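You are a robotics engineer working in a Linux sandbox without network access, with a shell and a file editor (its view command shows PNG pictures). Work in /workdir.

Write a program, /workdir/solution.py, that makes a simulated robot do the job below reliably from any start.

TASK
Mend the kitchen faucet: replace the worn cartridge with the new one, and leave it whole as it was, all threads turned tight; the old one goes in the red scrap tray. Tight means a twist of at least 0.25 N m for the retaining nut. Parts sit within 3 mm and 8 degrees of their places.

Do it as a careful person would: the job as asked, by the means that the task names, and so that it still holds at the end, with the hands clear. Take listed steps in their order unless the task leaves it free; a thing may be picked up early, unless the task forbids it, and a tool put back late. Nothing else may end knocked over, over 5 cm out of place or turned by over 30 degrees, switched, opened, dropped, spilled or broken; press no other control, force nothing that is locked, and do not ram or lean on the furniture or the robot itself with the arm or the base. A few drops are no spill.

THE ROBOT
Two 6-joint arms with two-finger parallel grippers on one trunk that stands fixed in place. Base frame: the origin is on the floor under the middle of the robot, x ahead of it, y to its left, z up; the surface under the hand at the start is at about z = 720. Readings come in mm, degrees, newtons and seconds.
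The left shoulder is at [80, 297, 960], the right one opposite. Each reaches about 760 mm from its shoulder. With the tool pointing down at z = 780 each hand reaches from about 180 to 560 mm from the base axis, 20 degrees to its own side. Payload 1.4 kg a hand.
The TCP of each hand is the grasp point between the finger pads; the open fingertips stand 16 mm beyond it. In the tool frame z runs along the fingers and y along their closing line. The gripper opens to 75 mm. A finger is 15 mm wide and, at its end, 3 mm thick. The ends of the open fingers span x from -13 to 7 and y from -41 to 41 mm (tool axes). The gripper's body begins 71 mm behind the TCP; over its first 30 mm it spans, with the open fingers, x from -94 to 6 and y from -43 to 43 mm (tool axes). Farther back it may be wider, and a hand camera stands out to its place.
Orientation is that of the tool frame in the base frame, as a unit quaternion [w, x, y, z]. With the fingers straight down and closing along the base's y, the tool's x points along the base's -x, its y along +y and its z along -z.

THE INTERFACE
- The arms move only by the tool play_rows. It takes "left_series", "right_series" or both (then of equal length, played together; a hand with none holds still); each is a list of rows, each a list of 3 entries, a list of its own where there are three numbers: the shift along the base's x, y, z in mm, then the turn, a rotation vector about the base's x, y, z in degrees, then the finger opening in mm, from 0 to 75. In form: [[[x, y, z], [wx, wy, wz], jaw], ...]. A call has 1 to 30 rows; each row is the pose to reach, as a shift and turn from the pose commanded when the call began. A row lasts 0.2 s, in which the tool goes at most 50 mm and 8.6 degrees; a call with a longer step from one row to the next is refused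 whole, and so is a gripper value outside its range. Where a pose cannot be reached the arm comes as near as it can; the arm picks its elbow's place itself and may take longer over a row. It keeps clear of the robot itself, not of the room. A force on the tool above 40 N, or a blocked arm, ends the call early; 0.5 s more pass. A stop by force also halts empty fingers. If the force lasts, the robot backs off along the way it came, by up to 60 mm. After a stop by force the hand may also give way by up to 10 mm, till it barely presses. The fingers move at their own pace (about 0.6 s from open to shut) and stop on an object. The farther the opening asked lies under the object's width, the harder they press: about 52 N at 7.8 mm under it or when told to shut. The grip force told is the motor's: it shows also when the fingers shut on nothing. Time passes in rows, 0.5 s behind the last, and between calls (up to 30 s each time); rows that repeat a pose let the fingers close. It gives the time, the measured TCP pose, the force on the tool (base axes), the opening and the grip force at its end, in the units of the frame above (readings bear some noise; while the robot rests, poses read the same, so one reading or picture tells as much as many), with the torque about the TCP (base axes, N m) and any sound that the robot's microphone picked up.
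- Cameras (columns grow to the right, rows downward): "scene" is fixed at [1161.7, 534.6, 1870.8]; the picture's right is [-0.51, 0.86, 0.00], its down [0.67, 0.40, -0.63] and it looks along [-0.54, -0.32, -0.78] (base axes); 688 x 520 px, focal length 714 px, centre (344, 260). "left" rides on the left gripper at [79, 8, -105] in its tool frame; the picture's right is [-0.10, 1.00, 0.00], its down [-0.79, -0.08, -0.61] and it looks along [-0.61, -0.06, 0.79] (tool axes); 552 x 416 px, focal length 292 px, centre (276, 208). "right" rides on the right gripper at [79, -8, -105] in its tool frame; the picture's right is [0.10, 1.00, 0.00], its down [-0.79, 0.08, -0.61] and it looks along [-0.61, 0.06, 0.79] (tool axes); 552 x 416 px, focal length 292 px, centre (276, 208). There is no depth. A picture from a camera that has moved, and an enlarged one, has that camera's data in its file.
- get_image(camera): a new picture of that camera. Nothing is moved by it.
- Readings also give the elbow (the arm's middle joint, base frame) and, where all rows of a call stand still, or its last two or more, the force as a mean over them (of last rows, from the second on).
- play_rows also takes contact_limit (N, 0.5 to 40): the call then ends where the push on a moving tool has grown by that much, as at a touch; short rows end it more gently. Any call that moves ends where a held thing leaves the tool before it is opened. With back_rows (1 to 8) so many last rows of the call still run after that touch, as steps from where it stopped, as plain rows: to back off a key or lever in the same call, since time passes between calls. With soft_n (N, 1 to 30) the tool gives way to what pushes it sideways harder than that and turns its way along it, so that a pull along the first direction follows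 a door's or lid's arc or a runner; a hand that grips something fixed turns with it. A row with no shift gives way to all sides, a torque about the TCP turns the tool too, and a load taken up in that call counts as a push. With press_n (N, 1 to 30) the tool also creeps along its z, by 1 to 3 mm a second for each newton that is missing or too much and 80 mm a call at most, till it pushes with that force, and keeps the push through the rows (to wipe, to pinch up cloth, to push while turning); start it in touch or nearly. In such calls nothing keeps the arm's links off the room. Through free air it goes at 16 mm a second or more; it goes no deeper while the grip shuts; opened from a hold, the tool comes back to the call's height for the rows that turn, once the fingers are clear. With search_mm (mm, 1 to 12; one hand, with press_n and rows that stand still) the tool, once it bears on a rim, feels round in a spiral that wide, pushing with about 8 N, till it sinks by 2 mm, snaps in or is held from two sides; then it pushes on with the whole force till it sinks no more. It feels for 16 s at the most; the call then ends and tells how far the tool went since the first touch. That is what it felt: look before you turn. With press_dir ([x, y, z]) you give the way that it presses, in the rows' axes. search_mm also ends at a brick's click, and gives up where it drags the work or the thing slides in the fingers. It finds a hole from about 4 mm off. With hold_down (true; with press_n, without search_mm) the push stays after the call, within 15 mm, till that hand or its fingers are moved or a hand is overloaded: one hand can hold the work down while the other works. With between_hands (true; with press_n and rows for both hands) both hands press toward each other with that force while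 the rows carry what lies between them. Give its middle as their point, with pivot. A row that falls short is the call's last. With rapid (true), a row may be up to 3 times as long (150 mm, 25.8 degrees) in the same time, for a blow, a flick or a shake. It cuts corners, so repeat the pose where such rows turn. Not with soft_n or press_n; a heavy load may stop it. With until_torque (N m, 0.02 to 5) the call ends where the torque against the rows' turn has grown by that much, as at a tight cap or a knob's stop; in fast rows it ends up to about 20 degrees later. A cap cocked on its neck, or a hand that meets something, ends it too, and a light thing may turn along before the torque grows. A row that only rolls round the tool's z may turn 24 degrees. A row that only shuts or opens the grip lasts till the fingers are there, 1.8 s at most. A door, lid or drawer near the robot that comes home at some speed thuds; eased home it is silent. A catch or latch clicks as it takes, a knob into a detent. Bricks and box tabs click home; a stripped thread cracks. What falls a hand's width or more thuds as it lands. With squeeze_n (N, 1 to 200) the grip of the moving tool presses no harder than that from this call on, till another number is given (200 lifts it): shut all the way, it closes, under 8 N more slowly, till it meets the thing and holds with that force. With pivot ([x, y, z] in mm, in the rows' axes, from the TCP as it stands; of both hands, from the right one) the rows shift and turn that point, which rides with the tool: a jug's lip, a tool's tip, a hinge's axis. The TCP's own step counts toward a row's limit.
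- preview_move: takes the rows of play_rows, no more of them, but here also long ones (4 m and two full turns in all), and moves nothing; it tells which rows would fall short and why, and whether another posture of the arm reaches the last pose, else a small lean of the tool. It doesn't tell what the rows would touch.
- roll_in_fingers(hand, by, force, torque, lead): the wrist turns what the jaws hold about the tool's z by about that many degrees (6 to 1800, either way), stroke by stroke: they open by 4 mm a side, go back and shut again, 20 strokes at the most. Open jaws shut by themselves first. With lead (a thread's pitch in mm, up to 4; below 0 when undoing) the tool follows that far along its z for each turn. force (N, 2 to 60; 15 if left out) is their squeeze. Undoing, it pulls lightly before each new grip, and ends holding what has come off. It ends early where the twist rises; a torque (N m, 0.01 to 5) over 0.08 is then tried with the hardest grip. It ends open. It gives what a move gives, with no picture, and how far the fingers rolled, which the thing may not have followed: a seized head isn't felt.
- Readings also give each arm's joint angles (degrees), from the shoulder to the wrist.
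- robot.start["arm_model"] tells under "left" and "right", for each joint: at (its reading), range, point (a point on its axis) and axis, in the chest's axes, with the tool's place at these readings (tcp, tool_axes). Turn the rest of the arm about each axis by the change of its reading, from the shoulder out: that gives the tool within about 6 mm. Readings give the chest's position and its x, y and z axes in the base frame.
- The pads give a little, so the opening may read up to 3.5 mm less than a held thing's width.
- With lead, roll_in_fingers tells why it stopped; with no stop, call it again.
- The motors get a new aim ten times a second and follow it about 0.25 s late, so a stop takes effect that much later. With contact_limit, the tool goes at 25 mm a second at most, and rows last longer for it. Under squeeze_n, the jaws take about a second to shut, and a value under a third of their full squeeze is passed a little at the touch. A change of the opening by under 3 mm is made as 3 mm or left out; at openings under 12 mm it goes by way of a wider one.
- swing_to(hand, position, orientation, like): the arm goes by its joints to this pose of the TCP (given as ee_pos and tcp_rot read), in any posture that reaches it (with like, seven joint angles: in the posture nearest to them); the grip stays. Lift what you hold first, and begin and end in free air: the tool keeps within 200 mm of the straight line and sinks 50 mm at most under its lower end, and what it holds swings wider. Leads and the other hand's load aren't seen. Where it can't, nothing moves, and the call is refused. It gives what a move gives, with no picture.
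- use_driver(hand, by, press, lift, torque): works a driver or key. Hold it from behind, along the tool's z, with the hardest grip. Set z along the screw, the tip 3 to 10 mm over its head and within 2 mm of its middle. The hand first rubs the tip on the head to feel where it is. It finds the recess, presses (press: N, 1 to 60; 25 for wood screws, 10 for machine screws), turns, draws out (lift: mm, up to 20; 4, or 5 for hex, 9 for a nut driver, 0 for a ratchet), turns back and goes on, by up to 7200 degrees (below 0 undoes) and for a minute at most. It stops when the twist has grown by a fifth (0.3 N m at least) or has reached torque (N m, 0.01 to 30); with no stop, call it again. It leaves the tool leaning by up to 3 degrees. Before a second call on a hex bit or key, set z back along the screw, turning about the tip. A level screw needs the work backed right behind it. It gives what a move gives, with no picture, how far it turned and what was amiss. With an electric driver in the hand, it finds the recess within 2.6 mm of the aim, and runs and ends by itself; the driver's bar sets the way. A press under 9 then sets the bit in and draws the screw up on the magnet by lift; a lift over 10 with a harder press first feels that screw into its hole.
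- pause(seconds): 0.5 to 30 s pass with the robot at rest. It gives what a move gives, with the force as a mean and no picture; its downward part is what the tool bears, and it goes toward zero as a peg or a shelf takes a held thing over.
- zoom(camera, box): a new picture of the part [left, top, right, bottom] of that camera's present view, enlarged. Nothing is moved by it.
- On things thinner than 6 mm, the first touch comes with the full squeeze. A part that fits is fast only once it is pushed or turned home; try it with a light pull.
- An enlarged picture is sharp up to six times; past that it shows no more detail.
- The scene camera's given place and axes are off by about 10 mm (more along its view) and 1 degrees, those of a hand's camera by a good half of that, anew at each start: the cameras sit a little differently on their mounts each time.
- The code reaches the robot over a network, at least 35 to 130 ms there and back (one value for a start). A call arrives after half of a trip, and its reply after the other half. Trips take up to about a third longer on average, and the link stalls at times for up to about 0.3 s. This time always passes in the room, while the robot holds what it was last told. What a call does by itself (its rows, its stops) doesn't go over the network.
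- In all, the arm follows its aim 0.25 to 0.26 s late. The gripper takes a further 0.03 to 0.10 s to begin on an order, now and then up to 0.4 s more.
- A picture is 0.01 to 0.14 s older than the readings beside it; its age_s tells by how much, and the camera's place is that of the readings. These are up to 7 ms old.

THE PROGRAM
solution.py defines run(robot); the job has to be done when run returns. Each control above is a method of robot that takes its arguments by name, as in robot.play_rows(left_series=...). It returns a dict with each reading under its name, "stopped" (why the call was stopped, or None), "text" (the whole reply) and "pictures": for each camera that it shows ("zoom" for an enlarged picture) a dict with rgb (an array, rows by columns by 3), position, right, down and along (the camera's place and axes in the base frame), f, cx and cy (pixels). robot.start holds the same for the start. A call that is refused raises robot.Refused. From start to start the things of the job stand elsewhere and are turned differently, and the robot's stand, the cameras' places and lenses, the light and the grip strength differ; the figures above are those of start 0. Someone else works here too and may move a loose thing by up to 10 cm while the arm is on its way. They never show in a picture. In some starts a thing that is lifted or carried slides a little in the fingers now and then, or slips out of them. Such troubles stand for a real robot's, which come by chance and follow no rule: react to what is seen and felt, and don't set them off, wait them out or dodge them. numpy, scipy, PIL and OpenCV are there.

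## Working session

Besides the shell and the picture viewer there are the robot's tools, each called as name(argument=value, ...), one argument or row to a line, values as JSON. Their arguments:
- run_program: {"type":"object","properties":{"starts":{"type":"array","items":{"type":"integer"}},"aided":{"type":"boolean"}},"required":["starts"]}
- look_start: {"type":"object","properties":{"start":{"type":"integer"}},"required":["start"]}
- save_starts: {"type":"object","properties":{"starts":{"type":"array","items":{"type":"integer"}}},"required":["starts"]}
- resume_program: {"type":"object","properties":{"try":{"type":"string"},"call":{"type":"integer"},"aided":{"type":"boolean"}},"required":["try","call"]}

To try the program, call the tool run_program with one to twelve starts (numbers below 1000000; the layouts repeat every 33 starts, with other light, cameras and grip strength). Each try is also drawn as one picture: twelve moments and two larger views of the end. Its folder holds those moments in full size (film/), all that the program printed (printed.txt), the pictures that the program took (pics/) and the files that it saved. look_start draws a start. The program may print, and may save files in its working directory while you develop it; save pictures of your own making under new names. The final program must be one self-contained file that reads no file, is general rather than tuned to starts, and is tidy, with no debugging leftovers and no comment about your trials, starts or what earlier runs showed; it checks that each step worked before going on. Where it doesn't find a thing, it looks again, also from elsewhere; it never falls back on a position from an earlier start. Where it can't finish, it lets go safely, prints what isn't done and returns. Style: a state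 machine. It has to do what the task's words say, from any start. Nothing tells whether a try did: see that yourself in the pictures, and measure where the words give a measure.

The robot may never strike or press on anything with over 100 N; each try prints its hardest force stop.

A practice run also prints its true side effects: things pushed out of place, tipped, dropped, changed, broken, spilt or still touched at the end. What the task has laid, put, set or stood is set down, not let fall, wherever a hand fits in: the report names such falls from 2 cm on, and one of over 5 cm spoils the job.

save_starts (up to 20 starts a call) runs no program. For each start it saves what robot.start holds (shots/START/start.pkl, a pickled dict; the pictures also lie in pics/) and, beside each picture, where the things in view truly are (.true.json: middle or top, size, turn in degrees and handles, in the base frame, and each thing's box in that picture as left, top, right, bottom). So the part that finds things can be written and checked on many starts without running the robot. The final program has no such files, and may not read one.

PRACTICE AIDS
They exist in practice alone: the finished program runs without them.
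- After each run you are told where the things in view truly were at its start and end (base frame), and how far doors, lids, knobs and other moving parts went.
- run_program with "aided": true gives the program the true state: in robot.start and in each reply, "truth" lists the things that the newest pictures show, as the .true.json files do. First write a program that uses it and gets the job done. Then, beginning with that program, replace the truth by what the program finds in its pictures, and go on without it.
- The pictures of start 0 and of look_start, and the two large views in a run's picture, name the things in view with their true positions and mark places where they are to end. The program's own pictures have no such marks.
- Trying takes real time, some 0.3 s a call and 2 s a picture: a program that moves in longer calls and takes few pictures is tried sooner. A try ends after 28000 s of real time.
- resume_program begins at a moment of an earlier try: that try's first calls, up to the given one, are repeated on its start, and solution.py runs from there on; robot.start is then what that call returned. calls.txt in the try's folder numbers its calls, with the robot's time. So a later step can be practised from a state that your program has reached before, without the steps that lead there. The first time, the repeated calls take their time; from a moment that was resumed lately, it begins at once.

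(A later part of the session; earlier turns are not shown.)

```bash
cd /workdir; cat src/a_geometry.py src/b_model.py src/c_arm.py
```

```text
"""Replaces the worn cartridge of the kitchen faucet, with the left arm and its camera.

Places are given in the faucet's frame: the origin lies on the table under the faucet's axis,
and the axes are those of the robot's base. Units are mm, degrees, N and N m.
A pose is a 4 x 4 matrix; a part's own frame has its origin in the middle of its underside.
"""
from collections import namedtuple
from contextlib import suppress
from enum import Enum
from itertools import product
from operator import attrgetter

import cv2
import numpy as np
from numpy.linalg import inv, norm
from scipy import ndimage
from scipy.optimize import least_squares
from scipy.spatial.transform import Rotation

UP = np.array([0.0, 0.0, 1.0])
FINGERS_DOWN = np.diag([-1.0, 1.0, -1.0])
FINGERTIP = np.array([5.3, 0.0, 16.0])
PAD = np.array([1.0, 0.0, 11.0])
WIDE_OPEN = 75.0
ROBOT_FRONT = 165.0
ROOM_COLOUR = np.array([1.18, 1.0, 0.79])
BOARD_TOP = 18.0
BOARD_HOLES = np.array([[x, y, BOARD_TOP] for x in (-58, 58) for y in (-48, 48)])


class Trouble(Exception):
    """A step did not work."""


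class Slipped(Trouble):
    """The held part has left the fingers."""


# ---------------------------------------------------------------- geometry

def turn(vector):
    return Rotation.from_rotvec(vector, degrees=True).as_matrix()


def turn_vector(rotation):
    return Rotation.from_matrix(rotation).as_rotvec(degrees=True)


def pose(position=(0, 0, 0), rotation=None):
    result = np.eye(4)
    result[:3, 3] = position
    if rotation is not None:
        result[:3, :3] = rotation
    return result


def upright(position, yaw=0.0):
    return pose(position, turn([0, 0, yaw]))


def shifted(frame, shift):
    return pose(shift) @ frame


def apply(frame, points):
    return np.asarray(points, float) @ frame[:3, :3].T + frame[:3, 3]


def unit(vectors):
    return vectors / norm(vectors, axis=-1, keepdims=True)


def heading(vector):
    return np.degrees(np.arctan2(vector[1], vector[0]))


def along(angle):
    """Level unit vectors with these headings."""
    angle = np.radians(angle)
    return np.stack([np.cos(angle), np.sin(angle), 0 * angle], -1)


def wrapped(angle, period=360.0):
    return (angle + period / 2) % period - period / 2


def tilt_of(frame):
    return np.degrees(np.arccos(np.clip(frame[2, 2], -1, 1)))


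def hand_pose(position, yaw, pitch, roll=0.0):
    """The tool pointing down, its fingers leaning toward the heading yaw by pitch."""
    rotation = Rotation.from_euler("ZYX", [yaw, -pitch, roll], degrees=True).as_matrix()
    return pose(position, rotation @ FINGERS_DOWN)


def hand_angles(tool):
    return Rotation.from_matrix(tool[..., :3, :3] @ FINGERS_DOWN).as_euler("ZYX", degrees=True) * [1, -1, 1]


def between(start, end, shift, twist):
    """Poses on the straight way to the end, at most so many mm and degrees apart."""
    line, vector = end[:3, 3] - start[:3, 3], turn_vector(end[:3, :3] @ start[:3, :3].T)
    count = int(max(norm(line) / shift, norm(vector) / twist)) + 1
    return [pose(start[:3, 3] + line * share, turn(vector * share) @ start[:3, :3])
            for share in np.arange(1, count + 1) / count]


def as_rows(start, poses, opening):
    return [[(goal[:3, 3] - start[:3, 3]).tolist(), turn_vector(goal[:3, :3] @ start[:3, :3].T).tolist(),
             float(opening)] for goal in poses]


def tool_reading(reply, side="left"):
    w, x, y, z = reply[side + "_tcp_rot"]
    return pose(reply[side + "_ee_pos"], Rotation.from_quat([x, y, z, w]).as_matrix())


def camera_reading(picture):
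    axes = np.array([picture["right"], picture["down"], picture["along"]], float).T
    return pose(picture["position"], Rotation.from_matrix(axes).as_matrix())


# ---------------------------------------------------------------- the arm's model

class ArmModel:
    """Kinematics of the left arm, and how its true pose differs from the one that is read.

    The unknowns are the faucet's place, each joint's offset and its sag under gravity, and the
    camera's seat on the hand. They are fitted to sightings of known points of the faucet.
    """

    JOINTS = [0, 1, 3, 4, 5, 6]
    MASSES = np.array([0, 0, 1.25, 0.95, 0.4, 0.45, 0.25])
    SPREAD = np.r_[300, 300, 20, [2.0] * 6, [0.3] * 6, [5.0] * 3, [0.5] * 3]
    BACKLASH = 0.15
    LEAST_ELBOW = 21.0
    LEVER = 120.0  # mm of shift that count as much as a radian of turn

    def __init__(self, start):
        model = start["arm_model"]["left"]
        chest = np.array(start["chest position"])
        self.zero = np.array(model["at"])[self.JOINTS]
        self.points = np.array(model["point"])[self.JOINTS] + chest
        self.axes = unit(np.array(model["axis"], float)[self.JOINTS])
        self.cross = np.cross(np.eye(3), self.axes[:, None])
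        self.tool = pose(np.array(model["tcp"]) + chest,
                         Rotation.from_matrix(np.array(model["tool_axes"]).T).as_matrix())
        self.low, self.high = (np.array(model["range"], float)[self.JOINTS] + [2, -2]).T
        self.low[2] = self.LEAST_ELBOW
        self.picture = start["pictures"]["left"]
        self.gains = white_balance(self.picture["rgb"])
        self.read_mount = inv(tool_reading(start)) @ camera_reading(self.picture)
        self.guess = np.r_[0, 0, 720, np.zeros(18)]
        self.fitted = self.guess.copy()
        self.local = np.eye(4)

    @property
    def shoulder(self):
        return self.points[0] - self.fitted[:3]

    @property
    def front(self):
        """The x at which the robot's own body ends."""
        return ROBOT_FRONT - self.fitted[0]

    def chain(self, joints):
        """Tool poses, joint points and joint axes for rows of joint angles, in the base frame."""
        angles = np.radians(joints - self.zero)[:, :, None, None]
        turns = np.eye(3) + np.sin(angles) * self.cross + (1 - np.cos(angles)) * (self.cross @ self.cross)
        link = np.tile(np.eye(4), (len(joints), 1, 1))
        step, points, axes = link.copy(), [], []
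        for i, (point, axis) in enumerate(zip(self.points, self.axes)):
            points.append(link[:, :3, :3] @ point + link[:, :3, 3])
            axes.append(link[:, :3, :3] @ axis)
            step[:, :3, :3], step[:, :3, 3] = turns[:, i], point - turns[:, i] @ point
            link = link @ step
        return link @ self.tool, np.stack(points, 1), np.stack(axes, 1)

    def true_joints(self, joints, fitted):
        tools, points, axes = self.chain(joints)
        lumps = np.concatenate([points, tools[:, None, :3, 3]], 1)
        masses = np.triu(np.tile(self.MASSES, (6, 1)), 1)
        moments = masses @ lumps - masses.sum(1)[:, None] * points
        torques = (axes * np.cross(moments, -9.81e-3 * UP)).sum(2)
        return joints + fitted[3:9] + fitted[9:15] * torques

    def true_tools(self, joints, fitted):
        return self.local @ pose(-fitted[:3]) @ self.chain(self.true_joints(joints, fitted))[0]

    def corrected(self, joints, reading):
        """The true tool pose that goes with a read one."""
        return (self.true_tools(joints[None], self.fitted) @ inv(self.chain(joints[None])[0]))[0] @ reading

    def mount(self, fitted=None):
        fitted = self.fitted if fitted is None else fitted
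        return shifted(self.read_mount, fitted[15:18]) @ pose(rotation=turn(fitted[18:21]))

    def solve(self, goals):
        """Joint angles that bring the tool nearest to each goal, and by how many mm they miss."""
        goals = np.asarray(goals)
        bearing = heading((goals[:, :3, 3] - self.shoulder).T)
        joints = np.tile([0.0, 40, 90, 30, 90, 0], (len(goals), 1))
        joints[:, 0] = -bearing
        joints[:, 5] = np.clip(wrapped(heading(-goals[:, :3, 1].T) + 90 - bearing), self.low[5], self.high[5])
        miss, unsolved = np.zeros(len(goals)), np.arange(len(goals))
        for _ in range(40):
            step, miss[unsolved] = self.step_toward(goals[unsolved], joints[unsolved])
            size = abs(step).max(1)
            joints[unsolved] = np.clip(joints[unsolved] + step / np.maximum(1, size / 20)[:, None], self.low, self.high)
            unsolved = unsolved[size > 0.002 + 0.02 * miss[unsolved]]
            if not unsolved.size:
                break
        return joints, miss

    def step_toward(self, goals, joints):
        """The changes of the joint angles that lead toward the goals, and how far off these still are."""
        tools, points, axes = self.chain(self.true_joints(joints, self.fitted))
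        goals = pose(self.fitted[:3]) @ inv(self.local) @ goals
        twist = np.radians(turn_vector(goals[:, :3, :3] @ tools[:, :3, :3].transpose(0, 2, 1)))
        error = np.c_[goals[:, :3, 3] - tools[:, :3, 3], self.LEVER * twist]
        slopes = np.concatenate([np.cross(axes, tools[:, None, :3, 3] - points), self.LEVER * axes], 2)
        for _ in range(3):
            normal = slopes @ slopes.transpose(0, 2, 1) + 10 * np.eye(6)
            step = np.degrees(np.linalg.solve(normal, slopes @ error[..., None]))[..., 0]
            slopes[(joints <= self.low) & (step < 0) | (joints >= self.high) & (step > 0)] = 0
        return step, norm(error, axis=1)

    def ease(self, goals):
        """How far each pose keeps from the end of the arm's reach and roll, in degrees."""
        joints, miss = self.solve(goals)
        room = np.minimum(joints - self.low, self.high - joints).min(1)
        return np.where(miss < 0.5, room, -miss - 1)

    def viewpoints(self, target, distances, yaws, pitches):
        """Tool poses within easy reach, high over everything, whose camera sees the target."""
        poses, mount, bearing = [], self.mount(), heading(target - self.shoulder)
        for distance, yaw, pitch, side in product(distances, yaws, pitches, (0, -0.3, 0.3)):
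            hand = hand_pose([0, 0, 0], bearing + yaw, pitch)
            poses.append(shifted(hand, target - apply(hand @ mount, distance * unit(np.array([side, -0.28, 1])))))
        poses = np.array(poses)
        eyes = (poses @ mount)[:, :3, 3]
        return poses[(poses[:, 2, 3] > 185) & (eyes[:, 0] > self.front) & (eyes[:, 1] > -160) & (self.ease(poses) > 6)]

    def misses(self, view, points, pixels, joints, fitted):
        """For rows of joint angles, how far the points would be seen from their pixels, in radians."""
        offset = inv(self.chain(view.joints[None])[0][0]) @ view.reading
        cameras = self.true_tools(joints, fitted) @ offset @ self.mount(fitted)
        seen = (points - cameras[:, None, :3, 3]) @ cameras[:, :3, :3]
        return (seen[..., :2] / seen[..., 2:] - (pixels - view.centre) / view.focal).reshape(len(joints), -1)

    def fit(self, sightings, tips=None):
        """Fits the unknowns to sightings, each a view, known points, and their pixels in the view.

        tips gives the fingertips' places in the tool's frame and their bearings from the camera.
        """
        whiteners = []
        for view, points, pixels in sightings:
            loose = view.joints + np.r_[np.zeros((1, 6)), self.BACKLASH * np.eye(6)]
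            spread = self.misses(view, points, pixels, loose, self.fitted)
            spread = spread[1:] - spread[0]
            whiteners.append(inv(np.linalg.cholesky(spread.T @ spread + 4e-4 ** 2 * np.eye(pixels.size))))

        def residuals(fitted):
            seen = [whiten @ self.misses(*sighting, sighting[0].joints[None], fitted)[0]
                    for whiten, sighting in zip(whiteners, sightings)]
            if tips:
                points = apply(inv(self.mount(fitted)), tips[0])
                seen.append((points[:, :2] / points[:, 2:] - tips[1]).ravel() / 7e-4)
            return np.concatenate(seen + [(fitted - self.guess) / self.SPREAD])

        rough = least_squares(residuals, self.fitted, x_scale=self.SPREAD, max_nfev=10)
        self.fitted = least_squares(residuals, rough.x, x_scale=self.SPREAD, max_nfev=10,
                                    loss="soft_l1", f_scale=3).x


# ---------------------------------------------------------------- moving the arm

class Arm:
    """Moves the left hand to true poses in the faucet's frame and takes its pictures."""

    def __init__(self, robot):
        self.robot = robot
        self.model = ArmModel(robot.start)
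        self.reply = robot.start
        self.command = tool_reading(self.reply)
        self.opening = WIDE_OPEN
        self.holding = False
        self.snapped = False

    @property
    def joints(self):
        return np.array(self.reply["left_joint angles"])[ArmModel.JOINTS]

    @property
    def tool(self):
        return self.model.corrected(self.joints, tool_reading(self.reply))

    @property
    def aim(self):
        """The true pose that is commanded now; the soft arm rests a little off it."""
        return self.model.corrected(self.joints, self.command)

    @property
    def gap(self):
        return self.reply["left_finger_gap"]

    @property
    def force(self):
        return np.array(self.reply["left_ft_force"])

    @property
    def twist(self):
        return self.reply["left_moment"][2]

    def play(self, poses, **options):
        """Plays read poses as rows. Returns whether they ran to their end."""
        for first in range(0, len(poses), 30):
            batch = poses[first:first + 30]
            self.reply = self.robot.play_rows(left_series=as_rows(self.command, batch, self.opening), **options)
            self.command, reading = batch[-1], tool_reading(self.reply)
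            self.snapped |= "snap" in self.reply["text"]
            short = "out of reach" in self.reply["text"]
            if self.reply["stopped"] or short:
                self.command = reading
            elif "press_n" in options:
                self.command = shifted(self.command, UP * ((reading - self.command)[2, 3] - 2 - options["press_n"] / 3))
            if self.holding and self.gap < self.holding:
                self.holding = False
                raise Slipped("a part slipped out of the fingers")
            if short:
                raise Trouble("the arm cannot get where it should")
            if self.reply["stopped"]:
                return False
        return True

    def follow(self, goals, **options):
        """Goes through true poses, one a row."""
        joints, miss = self.model.solve(goals)
        if miss[-1] > 15 or miss.max() > 45:
            raise Trouble("a place is out of reach")
        poses = [self.command]
        for goal in self.model.chain(joints)[0]:
            poses += between(poses[-1], goal, 49, 8.5)
        return self.play(poses[1:], **options)

    def move(self, *goals, step=35.0, twist=7.5, **options):
        """Goes straight to each goal in turn, by at most step mm and twist degrees a row."""
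        rows, last = [], self.aim
        for goal in goals:
            shift, angles = goal[:3, 3] - last[:3, 3], hand_angles(last)
            change = hand_angles(goal) - angles
            count = int(max(norm(shift) / step, norm(change) / twist)) + 1
            rows += [hand_pose(last[:3, 3] + shift * share, *(angles + change * share))
                     for share in np.arange(1, count + 1) / count]
            last = goal
        return self.follow(rows + [last], **options)

    def allow_for_lag(self, share):
        """Takes a share of the tool's lag as lasting, so that the next moves make up for it."""
        lag = tool_reading(self.reply) @ inv(self.command)
        place = self.command[:3, 3] + share * (apply(lag, self.command[:3, 3]) - self.command[:3, 3])
        self.command = pose(place, turn(share * turn_vector(lag[:3, :3])) @ self.command[:3, :3])

    def travel(self, goal, height):
        """Goes to a goal by way of a height that is clear of everything."""
        over = [shifted(end, UP * max(0.0, height - end[2, 3])) for end in (self.aim, goal)]
        if not self.move(*over, goal, goal):
            raise Trouble("the hand met something on its way")
        self.allow_for_lag(0.4)

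    def nudge(self, shift, **options):
        return self.move(shifted(self.aim, shift), **options)

    def settle(self, goal, within, tries=3):
        """Creeps up to a goal in free air."""
        for _ in range(tries):
            if norm((goal - self.tool)[:3, 3]) < within:
                break
            if norm((goal - self.aim)[:3, 3]) < within + 1:
                self.allow_for_lag(0.6)
            if not self.move(goal, step=5):
                raise Trouble("the hand met something")

    def press(self, goals, force):
        """Goes through the poses while the tool sinks as far as a push of this force takes it."""
        level = UP * (self.aim - goals[0])[2, 3]
        return self.follow(shifted(np.array(goals), level), press_n=force, press_dir=[0, 0, -1])

    def rest(self):
        self.play([self.command] * 4)

    def grip(self, opening):
        self.opening, self.holding = opening, False
        self.rest()

    def look(self, around=None, radius=45.0):
        """A picture from the hand; with points given, enlarged to show radius mm around them."""
        if around is None:
            picture = self.robot.get_image(camera="left")["pictures"]["left"]
        else:
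            whole = self.model.picture
            size = np.array(whole["rgb"].shape[1::-1])
            seen = apply(inv(self.tool @ self.model.mount()), np.atleast_2d(around))
            pixels = seen[:, :2] / seen[:, 2:] * whole["f"] + [whole["cx"], whole["cy"]]
            margin = radius * whole["f"] / seen[:, 2:]
            low, high = (pixels - margin).min(0), (pixels + margin).max(0)
            extent = size * np.clip(((high - low) / size).max(), 1 / 6, 1)
            corner = np.clip((low + high - extent) / 2, 0, size - extent)
            box = np.r_[corner, corner + extent].astype(int).tolist()
            picture = self.robot.zoom(camera="left", box=box)["pictures"]["zoom"]
        return View(picture, self.model, self.joints, self.gap)
```

```bash
cd /workdir; cat src/d_view.py src/e_track.py src/f_parts.py
```

```text
# ---------------------------------------------------------------- pictures

class View:
    """A picture from the hand's camera, with the true poses of tool and camera."""

    def __init__(self, picture, model, joints, gap):
        self.rgb = (picture["rgb"] * model.gains).astype(np.float32)
        self.smooth, self.fields = cv2.GaussianBlur(self.rgb, (0, 0), 0.7), {}
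        self.focal, self.centre = picture["f"], np.array([picture["cx"], picture["cy"]], float)
        self.joints, self.gap = joints, gap
        self.reading = camera_reading(picture) @ inv(model.read_mount)
        self.place(model)

    def place(self, model):
        self.tool = model.corrected(self.joints, self.reading)
        self.camera = self.tool @ model.mount()

    @property
    def eye(self):
        return self.camera[:3, 3]

    def pixels(self, points):
        seen = apply(inv(self.camera), points)
        return seen[..., :2] / np.maximum(seen[..., 2:], 1) * self.focal + self.centre

    def on_plane(self, pixels, height):
        flat = (np.asarray(pixels, float) - self.centre) / self.focal
        rays = np.concatenate([flat, np.ones_like(flat[..., :1])], -1) @ self.camera[:3, :3].T
        return self.eye + rays * (height - self.eye[2]) / np.minimum(rays[..., 2:], -1e-3)

    def frames(self, points):
        pixels = self.pixels(points)
        return ((pixels > 3) & (pixels < np.array(self.rgb.shape[1::-1]) - 3)).all(-1)

    def shows(self, points):
        """Which points lie in the picture and not behind the hand."""
        inside = self.frames(points)
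        eye, ends = apply(inv(self.tool), self.eye), apply(inv(self.tool), points)
        rays = ends - eye
        for distance in np.arange(85.0, 175.0, 3.0):
            x, y, z = np.moveaxis(eye + rays * np.minimum(1, distance / norm(rays, axis=-1, keepdims=True)), -1, 0)
            back, out = FINGERTIP[2] + 1 - z, abs(y) - self.gap / 2
            finger = (back > 0) & (out > -0.5) & (out < 6 + 0.45 * back) & (x < 11) & (x > -7 - 0.9 * back)
            inside &= ~(finger | (z < -62) & (x < 15))
        return inside

    def edge_field(self, blur):
        """For each pixel, three numbers that tell how clear an edge lies there, and which way."""
        if blur not in self.fields:
            image = cv2.GaussianBlur(self.rgb, (0, 0), blur)
            x, y = (cv2.Sobel(image, -1, *order, scale=blur / 8) for order in ((1, 0), (0, 1)))
            xx, yy, xy = (x * x).sum(2), (y * y).sum(2), (x * y).sum(2)
            scale = 1 / (xx + yy + 9)
            self.fields[blur] = -1.5 * (xx + yy) * scale, 2.5 * (xx - yy) * scale, 5 * xy * scale
        return self.fields[blur]

    def colours(self, points, image=None):
        """Colours at an array of points with two or three dimensions."""
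        pixels = (self.pixels(points) - 0.5).astype(np.float32)
        grid = pixels if pixels.ndim == 3 else pixels[None]
        found = cv2.remap(self.rgb if image is None else image, grid, None, cv2.INTER_LINEAR,
                          borderMode=cv2.BORDER_REPLICATE)
        return found if pixels.ndim == 3 else found[0]


def level_grid(middle, half, step):
    line = np.arange(-half, half + step / 2, step)
    x, y = np.meshgrid(line, line, indexing="ij")
    return np.stack([x, y, 0 * x], -1) + middle


def white_balance(rgb):
    """The gains that take a camera's colour cast out, judged by a picture of the room."""
    lit = rgb[(rgb.max(2) < 250) & (rgb[..., 1] > 60)].astype(float)
    return np.clip(ROOM_COLOUR / np.median(lit / lit[:, 1:2], 0), 0.8, 1.25)


def is_wood(rgb):
    r, g, b = np.moveaxis(rgb + 1, -1, 0)
    return (r > 90) & (g > 0.68 * r) & (g < 1.04 * r) & (b < 0.88 * g)


def is_red(rgb):
    r, g, b = np.moveaxis(rgb + 3, -1, 0)
    return (r > 40) & (r > 1.85 * g) & (b > 0.7 * g)


def is_blue(rgb):
    r, g, b = np.moveaxis(rgb + 3, -1, 0)
    return (b > 40) & (b > 2 * r) & (b > 1.4 * g)


def is_pale(rgb):
    r, g, b = np.moveaxis(rgb + 3, -1, 0)
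    return (g > 70) & (r < 1.22 * b) & (b < 1.5 * r)


def is_brass(rgb):
    r, g, b = np.moveaxis(rgb + 3, -1, 0)
    return (r > 50) & (b < 0.56 * g) & (g < 1.05 * r)


def is_olive(rgb):
    r, g, b = np.moveaxis(rgb + 3, -1, 0)
    return (r < 150) & (g > 0.74 * r) & (b < 0.8 * g)


def bare_table(view, grid, sample, slack=1.0):
    """Which points of a grid show the table's own colour, taken as the commonest in a sample of them."""
    shown, logs = view.shows(grid), np.log(view.colours(grid, view.smooth) + 4)
    if not (shown & sample).any():
        return np.zeros_like(shown)
    r, g, b = np.moveaxis(logs - np.median(logs[shown & sample], 0), -1, 0) / slack
    return shown & (abs(r - g) < 0.11) & (abs(b - g) < 0.15) & (g > -0.8) & (g < 0.25)


def outline_filled(mask):
    """The convex hull of a mask's largest patch."""
    labels, count = ndimage.label(ndimage.binary_opening(mask, np.ones((3, 3))))
    if not count:
        raise Trouble("the table cannot be made out")
    cells = np.argwhere(labels == np.bincount(labels[labels > 0]).argmax())[:, ::-1].astype(np.int32)
    return cv2.fillConvexPoly(np.zeros(mask.shape, np.uint8), cv2.convexHull(cells), 1) > 0


def find_fingertips(views, model):
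    """The fingertips' places in the tool's frame, and their bearings from the camera.

    The fingers are what stays dark and colourless in all the views.
    """
    places = FINGERTIP + np.array([[0, side * (views[0].gap / 2 + 1.5), 0] for side in (-1, 1)])
    bearings = []
    for tip in apply(inv(model.mount()), places):
        grid = level_grid([*(tip[:2] / tip[2]), 1], 0.08, 0.001)
        patches = [np.where(view.frames(rays := apply(view.camera, 100 * grid)), view.colours(rays) @ [1, 0, -1], -50)
                   for view in views]
        warmth = cv2.GaussianBlur(np.minimum(np.max(patches, 0), 60), (0, 0), 1.5)
        labels, _ = ndimage.label(warmth < 32)
        finger = grid[labels == np.bincount(labels[:, -1], minlength=2)[1:].argmax() + 1]
        end = finger[finger[:, 1] < finger[:, 1].min(initial=1) + 0.008]
        if not 20 < len(end) < 300:
            return None
        bearings.append([end[:, 0].mean(), end[:, 1].min()])
    return places, np.array(bearings)


def find_board_holes(view, middle, within):
    """Places and pixels of the board's holes, if its middle lies within so far of a point."""
    step, light = 0.8, view.rgb[..., 0] + view.rgb[..., 1] + 8
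    grid = level_grid([*middle[:2], BOARD_TOP], within + 70, step)
    plan = np.log(view.colours(grid, light))
    radius = norm(level_grid([0, 0, 0], 7.2, step), axis=2)
    depth = (cv2.erode(plan, ((radius > 5.2) & (radius < 6.6)).astype(np.uint8))
             - cv2.dilate(plan, (radius < 2).astype(np.uint8)))
    depth = cv2.GaussianBlur(depth, (0, 0), 1)
    peaks = grid[(depth == ndimage.maximum_filter(depth, 9)) & (depth > 0.25)]
    patch = level_grid([0, 0, 0], 6.6, 0.3)
    radius = norm(patch, axis=2)
    rim, spots = (radius > 5.2) & (radius < 6.5), []
    for spot in peaks:
        for _ in range(2):
            seen = view.colours(spot + patch, light)
            bright, dark = np.median(seen[rim]), np.median(seen[radius < 2])
            weight = np.clip(((bright - seen) / max(bright - dark, 1) - 0.3) / 0.4, 1e-6, 1) * (radius < 5.5)
            spot = spot + np.average(patch, (0, 1), np.repeat(weight[..., None], 3, 2))
        around = spot + 6 * along(np.arange(0, 360, 20))
        if (2.9 < 0.3 * np.sqrt(weight.sum() / np.pi) < 4.8 and is_wood(view.colours(around)).mean() > 0.75
                and view.shows(around).all()):
            spots.append(spot)
    spots, best = np.reshape(spots, (-1, 3)), (0, BOARD_HOLES[:0], np.zeros((0, 2)))
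    board = level_grid([0, 0, 0], 54, 6).reshape(-1, 3)
    board = board[(norm(board, axis=1) > 44) & (abs(board[:, 1]) < 50)]
    for spot, hole in product(spots, BOARD_HOLES):
        centre = spot - hole
        away = norm((centre - middle)[:2]) / within
        apart = norm(spots[:, None] - BOARD_HOLES - centre, axis=2)
        holes = np.flatnonzero(apart.min(0) < 18)
        top = centre + board + BOARD_TOP * UP
        shade = view.colours(top, light) / np.median(view.colours(spot + patch, light)[rim])
        wood = (is_wood(view.colours(top)) & (abs(shade - 1) < 0.2))[view.shows(top)]
        score = len(holes) - away + 2 * wood.sum() / len(board)
        if away < 1 and wood.sum() > 0.35 * len(wood) and score > best[0]:
            best = score, BOARD_HOLES[holes], view.pixels(spots[apart.argmin(0)[holes]])
    return best[1:]


# ---------------------------------------------------------------- fitting shapes to pictures

class Shape:
    """A thing's solids and sharp edges.

    tubes: (inner radius, outer radius, bottom, top) round the z axis.
    circles: (radius, x, y, z) of level edges.
    blocks: (lower corners, upper corners) of convex prisms, counter-clockwise.
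    balls: (x, y, z, radius) of rounded solids, which show no edges but hide what lies behind them.
    """

    def __init__(self, tubes=(), circles=(), blocks=(), balls=()):
        self.tubes, self.balls, self.faces = tubes, balls, []
        points, tangents = [], []
        for radius, *middle in circles:
            angles = np.linspace(0, 360, 16 + 3 * round(radius), endpoint=False)
            points.append(middle + radius * along(angles))
            tangents.append(along(angles + 90))
        for low, high in blocks:
            next_low, next_high = np.roll(low, -1, 0), np.roll(high, -1, 0)
            for start, end in zip(np.r_[low, high, low], np.r_[next_low, next_high, high]):
                count = round(np.sqrt(norm(end - start)) * 1.8)
                points.append(np.linspace(start, end, count + 2)[1:-1])
                tangents.append(np.tile(unit(end - start), (count, 1)))
            lid = np.cross(high[1] - high[0], high[2] - high[1])
            normals = unit(np.r_[np.cross(next_low - low, high - low), [lid, -lid]])
            self.faces.append((normals, (normals * np.r_[low, high[:1], low[:1]]).sum(1)))
        self.points, self.tangents = np.concatenate(points), np.concatenate(tangents)

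    def edges(self, eye):
        """Points and tangents of the sharp edges and of the round walls' outlines."""
        points, tangents = [self.points], [self.tangents]
        for _, radius, bottom, top in self.tubes:
            spread = np.degrees(np.arccos(min(1.0, radius / norm(eye[:2]))))
            heights = np.linspace(bottom, top, 2 + round((top - bottom) / 2.5))[1:-1, None] * UP
            for side in (-1, 1):
                points.append(radius * along(heading(eye) + side * spread) + heights)
                tangents.append(np.tile(UP, (len(heights), 1)))
        return np.concatenate(points), np.concatenate(tangents)

    def contains(self, points, skin=0.2):
        radii, heights = np.hypot(points[..., 0], points[..., 1]), points[..., 2]
        inside = np.zeros(heights.shape, bool)
        for inner, outer, bottom, top in self.tubes:
            inside |= (radii >= inner) & (radii < outer - skin) & (heights > bottom) & (heights < top - skin)
        for normals, offsets in self.faces:
            inside |= (points @ normals.T < offsets - skin).all(-1)
        for *middle, radius in self.balls:
            inside |= ((points - middle) ** 2).sum(-1) < radius ** 2
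        return inside


class Group:
    """Several shapes, each with its pose, that act as one."""

    def __init__(self, members):
        self.members = members

    def edges(self, eye):
        found = [(shape.edges(apply(inv(frame), eye)), frame) for shape, frame in self.members]
        return (np.concatenate([apply(frame, points) for (points, _), frame in found]),
                np.concatenate([tangents @ frame[:3, :3].T for (_, tangents), frame in found]))

    def contains(self, points):
        return np.any([shape.contains(apply(inv(frame), points)) for shape, frame in self.members], 0)


def prism(sides, half_width, bottom, top):
    corners = half_width / np.cos(np.pi / sides) * along((np.arange(sides) + 0.5) * 360 / sides)
    return corners + bottom * UP, corners + top * UP


def bar(start, end, half_width, bottom, top, rise=0.0):
    corners = np.array([[start, -half_width, 0], [end, -half_width, rise],
                        [end, half_width, rise], [start, half_width, 0]])
    return corners + bottom * UP, corners + top * UP


def visible_edges(view, shape, frame, others=()):
    """The edge points that the view shows, and the direction across each edge."""
    points, tangents = shape.edges(apply(inv(frame), view.eye))
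    points, tangents = apply(frame, points), tangents @ frame[:3, :3].T
    rays = unit(view.eye - points)
    probes = points[:, None] + rays[:, None] * np.geomspace(0.8, 260, 60)[:, None]
    across = np.cross(rays, tangents)
    seen = view.shows(points) & (norm(across, axis=1) > 0.3)
    for solid, place in ((shape, frame), *others):
        seen &= ~solid.contains(apply(inv(place), probes)).any(1)
    return points[seen], unit(across[seen])


def edge_agreement(view, points, across, blur, shifts):
    """For each shift in pixels, how well the picture's edges lie along the given ones, from 0 to 1."""
    a, b, c = view.edge_field(blur)
    pixels = view.pixels(points)
    x, y = unit(view.pixels(points + 0.1 * across) - pixels).T
    column, row = np.moveaxis((pixels + shifts[:, None]).astype(int), -1, 0)
    at = np.clip(row, 0, a.shape[0] - 1), np.clip(column, 0, a.shape[1] - 1)
    return np.maximum(a[at] + b[at] * (x * x - y * y) + c[at] * 2 * x * y, 0).mean(1)


def search(view, shape, frames, reach, rise, others=()):
    """The best of some poses, each shifted by up to reach mm across the view.

    rise, from 0 to 1, tells how freely the height may change.
    """
    best = -1.0, frames[0]
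    for frame in frames:
        points, across = visible_edges(view, shape, frame, others)
        if len(points) < 20:
            continue
        points, across = points[::1 + len(points) // 160], across[::1 + len(points) // 160]
        middle = points.mean(0)
        ray = unit(middle - view.eye)
        side = unit(np.cross(ray, UP + [1e-3, 0, 0]))
        onward = np.cross(side, ray) * [1, 1, rise + 0.005]
        step = max(reach / 20, 0.8 * norm(middle - view.eye) / view.focal)
        shifts = level_grid([0, 0, 0], reach, step).reshape(-1, 3)[:, :2]
        shifts = shifts @ np.array([side, onward / (onward @ np.cross(side, ray))])
        blur = round(max(1.0, 0.7 * step * view.focal / norm(middle - view.eye)))
        scores = edge_agreement(view, points, across, blur, view.pixels(middle + shifts) - view.pixels(middle))
        if scores.max() > best[0]:
            best = scores.max(), shifted(frame, shifts[scores.argmax()])
    return best[1]


def edge_offsets(view, points, across, window):
    """How far across each edge point the picture's edge lies, and how clear it is, from 0 to 1."""
    pixel = norm(points - view.eye, axis=1).mean() / view.focal
    window = max(window, 2 * pixel)
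    offsets = np.arange(-window - 2 * pixel, window + 2 * pixel, pixel / 3)
    colours = view.colours(points[:, None] + offsets[:, None] * across[:, None], view.smooth)
    slope = 3 * norm(ndimage.gaussian_filter1d(colours, 2, axis=1, order=1), axis=2)
    peaks = (slope == ndimage.maximum_filter1d(slope, 5, axis=1)) & (abs(offsets) < window)
    choice = (peaks * np.sqrt(slope) * np.exp(-1.2 * (offsets / window) ** 2)).argmax(1)
    strength = (peaks * slope)[np.arange(len(points)), choice]
    return offsets[choice], strength ** 2 / (strength ** 2 + 16), window


def track(view, shape, frame, spread, others=(), axes=np.eye(3), window=1.8):
    """Fits a shape's pose to the picture's edges. Returns the pose and a score from 0 to 1.

    spread tells how far the pose may be off: three shifts and three turns, in the given axes.
    """
    start, change = frame, np.zeros(6)
    for share in (1, 0.8, 0.6, 0.45, 0.35, 0.3):
        points, across = visible_edges(view, shape, frame, others)
        if len(points) < 20:
            return start, 0.0
        if share == 1:
            pivot = points.mean(0)
        offsets, clear, width = edge_offsets(view, points, across, max(0.5, window * share))
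        slopes = np.c_[across @ axes, np.radians(np.cross(points - pivot - axes @ change[:3], across)) @ axes]
        wanted = offsets + slopes @ change
        for _ in range(4):
            weight = clear / (1 + ((wanted - slopes @ change) / (0.3 * width)) ** 2) ** 2 / (0.7 * width) ** 2
            normal = slopes.T @ (weight[:, None] * slopes) + np.diag(np.power(spread, -2.0))
            change = np.linalg.solve(normal, slopes.T @ (weight * wanted))
        frame = pose(pivot + axes @ change[:3], turn(axes @ change[3:])) @ shifted(start, -pivot)
    points, across = visible_edges(view, shape, frame, others)
    if len(points) < 20:
        return start, 0.0
    blur = round(max(1.0, 0.2 * view.focal / norm(pivot - view.eye)))
    return frame, edge_agreement(view, points, across, blur, np.zeros((1, 2)))[0]


# ---------------------------------------------------------------- the faucet and its parts

SPOUT = np.array([[*reach * along(-169.0)[:2], np.interp(reach, [28, 63, 140, 165, 175], [43, 47, 83, 76, 58]), 12]
                  for reach in np.arange(34.0, 176.0, 10.0)])
BODY = Shape(tubes=[(0, 27.9, 24, 74), (18, 20.8, 74, 88)],
             circles=[(3.73, *hole) for hole in BOARD_HOLES]
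             + [(38.1, 0, 0, 19), (27.7, 0, 0, 73.9), (20.7, 0, 0, 74), (20.8, 0, 0, 88), (18, 0, 0, 88)],
             blocks=[bar(-69.5, 69.5, 59.5, 0, 17.9)], balls=SPOUT)
BOARD, TRAY = np.array([70.0, 60.0]), np.array([65.0, 50.0])
FIXTURE = np.r_[SPOUT, [[x, y, 3, 15] for x in np.linspace(-58, 58, 7) for y in np.linspace(-48, 48, 6)]]
COLUMN = np.array([[0, 0, 46, 29], [0, 0, 66, 22]])
NECK_TOP, STEM_TOP = 115.0, 140.0
TRAY_FLOOR = 4.0
SIDEWAYS = np.array([1.0, 0.0, 0.0])
KEY = np.array(list(product((18, 19, 20), (-2.5, 0, 2.5), (23, 26, 29, 32, 33.5))))


class Part:
    """A thing to be handled, and what is known of it now.

    balls: (x, y, z, radius) of spheres that cover it.
    width, tips: its width between the fingers, and the fingertips' height over its underside.
    sides: the headings, in its own frame, from which the hand can take it.
    seat, entry: the height of its underside when it is mounted, and when it meets its close fit.
    period: the least turn that leaves it looking the same; 0 for a round part.
    rests: the ways it can lie, the upright one first. Each is the direction in its own frame that
        then points up, and from how many degrees off it falls into that rest.
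    handles: (point, closing line, width) for taking it when it has fallen over.
    """

    def __init__(self, name, shape, colour, balls, width=0, tips=0, sides=range(0, 360, 10), seat=0, entry=0,
                 period=0, rests=((UP, 0),), handles=()):
        self.name, self.shape, self.colour, self.balls = name, shape, colour, np.array(balls, float)
        self.width, self.entry, self.period, self.handles = width, entry, period, handles
        self.rests = [(unit(np.array(up, float)), leeway) for up, leeway in rests]
        self.middle = (shape.points.min(0) + shape.points.max(0)) / 2
        self.clear = (entry if "cartridge" in name else STEM_TOP) + 13
        self.seat = upright([0, 0, seat], 90)
        self.frame, self.lost = self.seat, False
        self.key_votes = np.zeros(4)
        self.grasps = np.array([[hand_pose([0, 0, 0], yaw, pitch) for pitch in range(0, 61, 4)] for yaw in sides])
        self.grasps[..., :2, 3] = -self.grasps[..., :2, :3] @ PAD
        self.grasps[..., 2, 3] = tips - self.grasps[..., 2, :3] @ FINGERTIP

    @property
    def keyed(self):
        return self.period == 360

    @property
    def on_faucet(self):
        return not self.lost and norm(self.frame[:2, 3]) < 15

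    @property
    def fallen(self):
        return not self.on_faucet and self.frame[2, :3] @ self.rests[0][0] < 0.8

    @property
    def seated(self):
        """Whether it sits in its place, within the 3 mm and 8 degrees that are allowed."""
        change = inv(self.seat) @ self.frame
        twist = abs(turn_vector(change[:3, :3])[2]) if self.keyed else 0
        return norm(change[:2, 3]) < 2.5 and -4 < change[2, 3] < 2.2 and tilt_of(change) < 6 and twist < 7

    def resting(self, up):
        """Its pose on the table at the origin, with the given direction of its own pointing up."""
        ahead = SIDEWAYS + 0.01 * UP
        ahead = unit(ahead - up * (ahead @ up))
        return pose(-UP * (self.shape.points @ up).min(), np.array([ahead, np.cross(up, ahead), up]))

    def lowest(self, frame):
        return apply(frame, self.shape.points)[:, 2].min()

    def turned(self, frame, vector):
        """A pose of the part, turned about the middle of its axis."""
        pivot = apply(frame, self.middle * UP)
        return pose(pivot, turn(vector)) @ shifted(frame, -pivot)

    def balls_at(self, frame):
        return np.c_[apply(frame, self.balls[:, :3]), self.balls[:, 3]]


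def round_handles(height, width, step=10):
    return [(height * UP, along(angle), width) for angle in range(0, 360, step)]


def make_lever():
    shape = Shape(tubes=[(0, 17.95, 0, 22), (0, 15, 22, 26)],
                  circles=[(18, 0, 0, 0), (18, 0, 0, 21.8), (15.1, 0, 0, 26)],
                  blocks=[bar(16, 89.6, 6.8, 14.2, 21.1, rise=12.5), prism(4, 6.2, 0, 12)])
    handles = [(np.array([x, 0, 15 + x / 6]), side * np.array(line), width) for x in (38, 62) for side in (-1, 1)
               for line, width in (([0, 1, 0], 13.6), ([-0.17, 0, 0.985], 7.4))]
    handles += [(11 * UP, along(angle), 36) for angle in (60, 90, 120, 240, 270, 300)]
    return Part("lever", shape, is_pale, [[0, 0, 8, 19]] + [[x, 0, 15 + x / 6, 8] for x in range(23, 90, 12)],
                width=36, tips=4, sides=range(145, 216, 5), seat=121.3, entry=STEM_TOP, period=360, handles=handles,
                rests=[([-0.333, 0, 1], 44), ([0.125, 1, 0], 32), ([0.125, -1, 0], 32), ([0.073, 0, -1], 20)])


def make_dome():
    shape = Shape(tubes=[(22, 28, 0, 40), (12.5, 24, 40, 45), (12.5, 26, 36, 42)],
                  circles=[(27.8, 0, 0, 0), (24.1, 0, 0, 45), (12.3, 0, 0, 45)])
    return Part("dome", shape, is_pale, [[0, 0, 17, 29]], width=56, tips=17, seat=74, entry=106,
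                rests=[(UP, 28), (SIDEWAYS, 20), (-UP, 20)], handles=round_handles(21, 56))


def make_nut():
    shape = Shape(circles=[(13, 0, 0, 25), (21.3, 0, 0, 0.4)],
                  blocks=[prism(12, 24.27, 0.5, 22), prism(12, 24.27, 22, 24.95)])
    return Part("nut", shape, is_brass, [[0, 0, 1, 25]], width=49.4, tips=6, sides=range(0, 360, 30), seat=81,
                entry=103, period=30, rests=[(UP, 36), (SIDEWAYS, 20), (-UP, 20)], handles=round_handles(12, 49.4, 30))


def make_ring(name, colour, radius, seat):
    shape = Shape(tubes=[(12.45, radius, 0, 9)],
                  circles=[(edge, 0, 0, height) for edge in (12.45, radius) for height in (0.4, 9)])
    return Part(name, shape, colour, [[0, 0, -8, radius]], width=2 * radius, tips=3, seat=seat, entry=NECK_TOP,
                rests=[(UP, 44), (SIDEWAYS, 0)], handles=round_handles(4.5, 2 * radius))


def make_cartridge(name, colour):
    shape = Shape(tubes=[(0, 17.47, 1, 34), (0, 11.95, 34, 55)],
                  circles=[(17.47, 0, 0, 2), (17.47, 0, 0, 34.3), (11.95, 0, 0, 34.3), (11.95, 0, 0, 55.3)],
                  blocks=[prism(4, 5.8, 55.3, 79.8), bar(17, 20.5, 3.5, 21.5, 34)])
    return Part(name, shape, colour, [[0, 0, 17, 21], [0, 0, 45, 13], [0, 0, 71, 9]], width=24, tips=38, seat=60,
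                entry=88, period=360, rests=[(UP, 12), (-SIDEWAYS, 20)], handles=round_handles(46, 24) + round_handles(11, 35, 20))


def make_tray():
    rim = [[x, y, 25, 10] for x in np.linspace(-57, 57, 9) for y in np.linspace(-42, 42, 7)
           if abs(x) == 57 or abs(y) == 42]
    return Part("scrap tray", Shape(blocks=[bar(-64.5, 64.5, 49.5, 0, 35)]), is_red, rim, period=180)


def opening_for(width, play=20):
    return min(width + play, WIDE_OPEN)


def stand_off(tools):
    """The poses from which the hand comes to the given ones: back along the fingers, and higher."""
    back = np.broadcast_to(np.eye(4), tools.shape).copy()
    back[..., :3, 3] = tools[..., 2, :3] * [25, 0, 25] - 32 * UP
    return tools @ back


def hand_balls(opening):
    """Spheres that cover the hand, in the tool's frame; the last five cover its body and camera."""
    finger = np.array([[3, 1.5, 14, 2], [-4, 2, 12, 4], [-2, 2, 2, 9], [-7, 4, -10, 12], [-14, 7, -26, 16],
                       [-16, 15, -46, 20], [-45, 15, -48, 20], [-75, 15, -58, 16]]) + [0, opening / 2, 0, 0]
    rest = [[-44, 0, -100, 48], [-44, 0, -166, 60], [-44, 0, -240, 48], [86, 6, -111, 22], [40, 4, -120, 16]]
    return np.r_[finger, finger * [1, -1, 1, 1], rest]


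def clearance(balls, obstacles):
    """For each set of spheres, the room to the obstacles, which reach down to the table."""
    x, y, z, radius = np.moveaxis(balls, -1, 0).astype(np.float32)
    room = np.full(x.shape, np.inf, np.float32)
    for at_x, at_y, at_z, size in obstacles.tolist():
        aside = np.maximum(np.sqrt((x - at_x) ** 2 + (y - at_y) ** 2) - size, 0)
        room = np.minimum(room, aside ** 2 + np.maximum(z - at_z - size, 0) ** 2)
    return (np.sqrt(room) - radius).min(-1)


def placed(frames, balls):
    """The spheres at each of several poses."""
    middles = balls[:, :3] @ frames[:, :3, :3].transpose(0, 2, 1) + frames[:, None, :3, 3]
    return np.concatenate([middles, np.broadcast_to(balls[:, 3:], middles.shape[:2] + (1,))], -1)


def behind(view, points, balls):
    """Which points the spheres hide from the camera."""
    rays, middles = unit(points - view.eye), balls[:, :3] - view.eye
    return ((middles ** 2).sum(1) - (rays @ middles.T) ** 2 < balls[:, 3] ** 2).any(-1)
```

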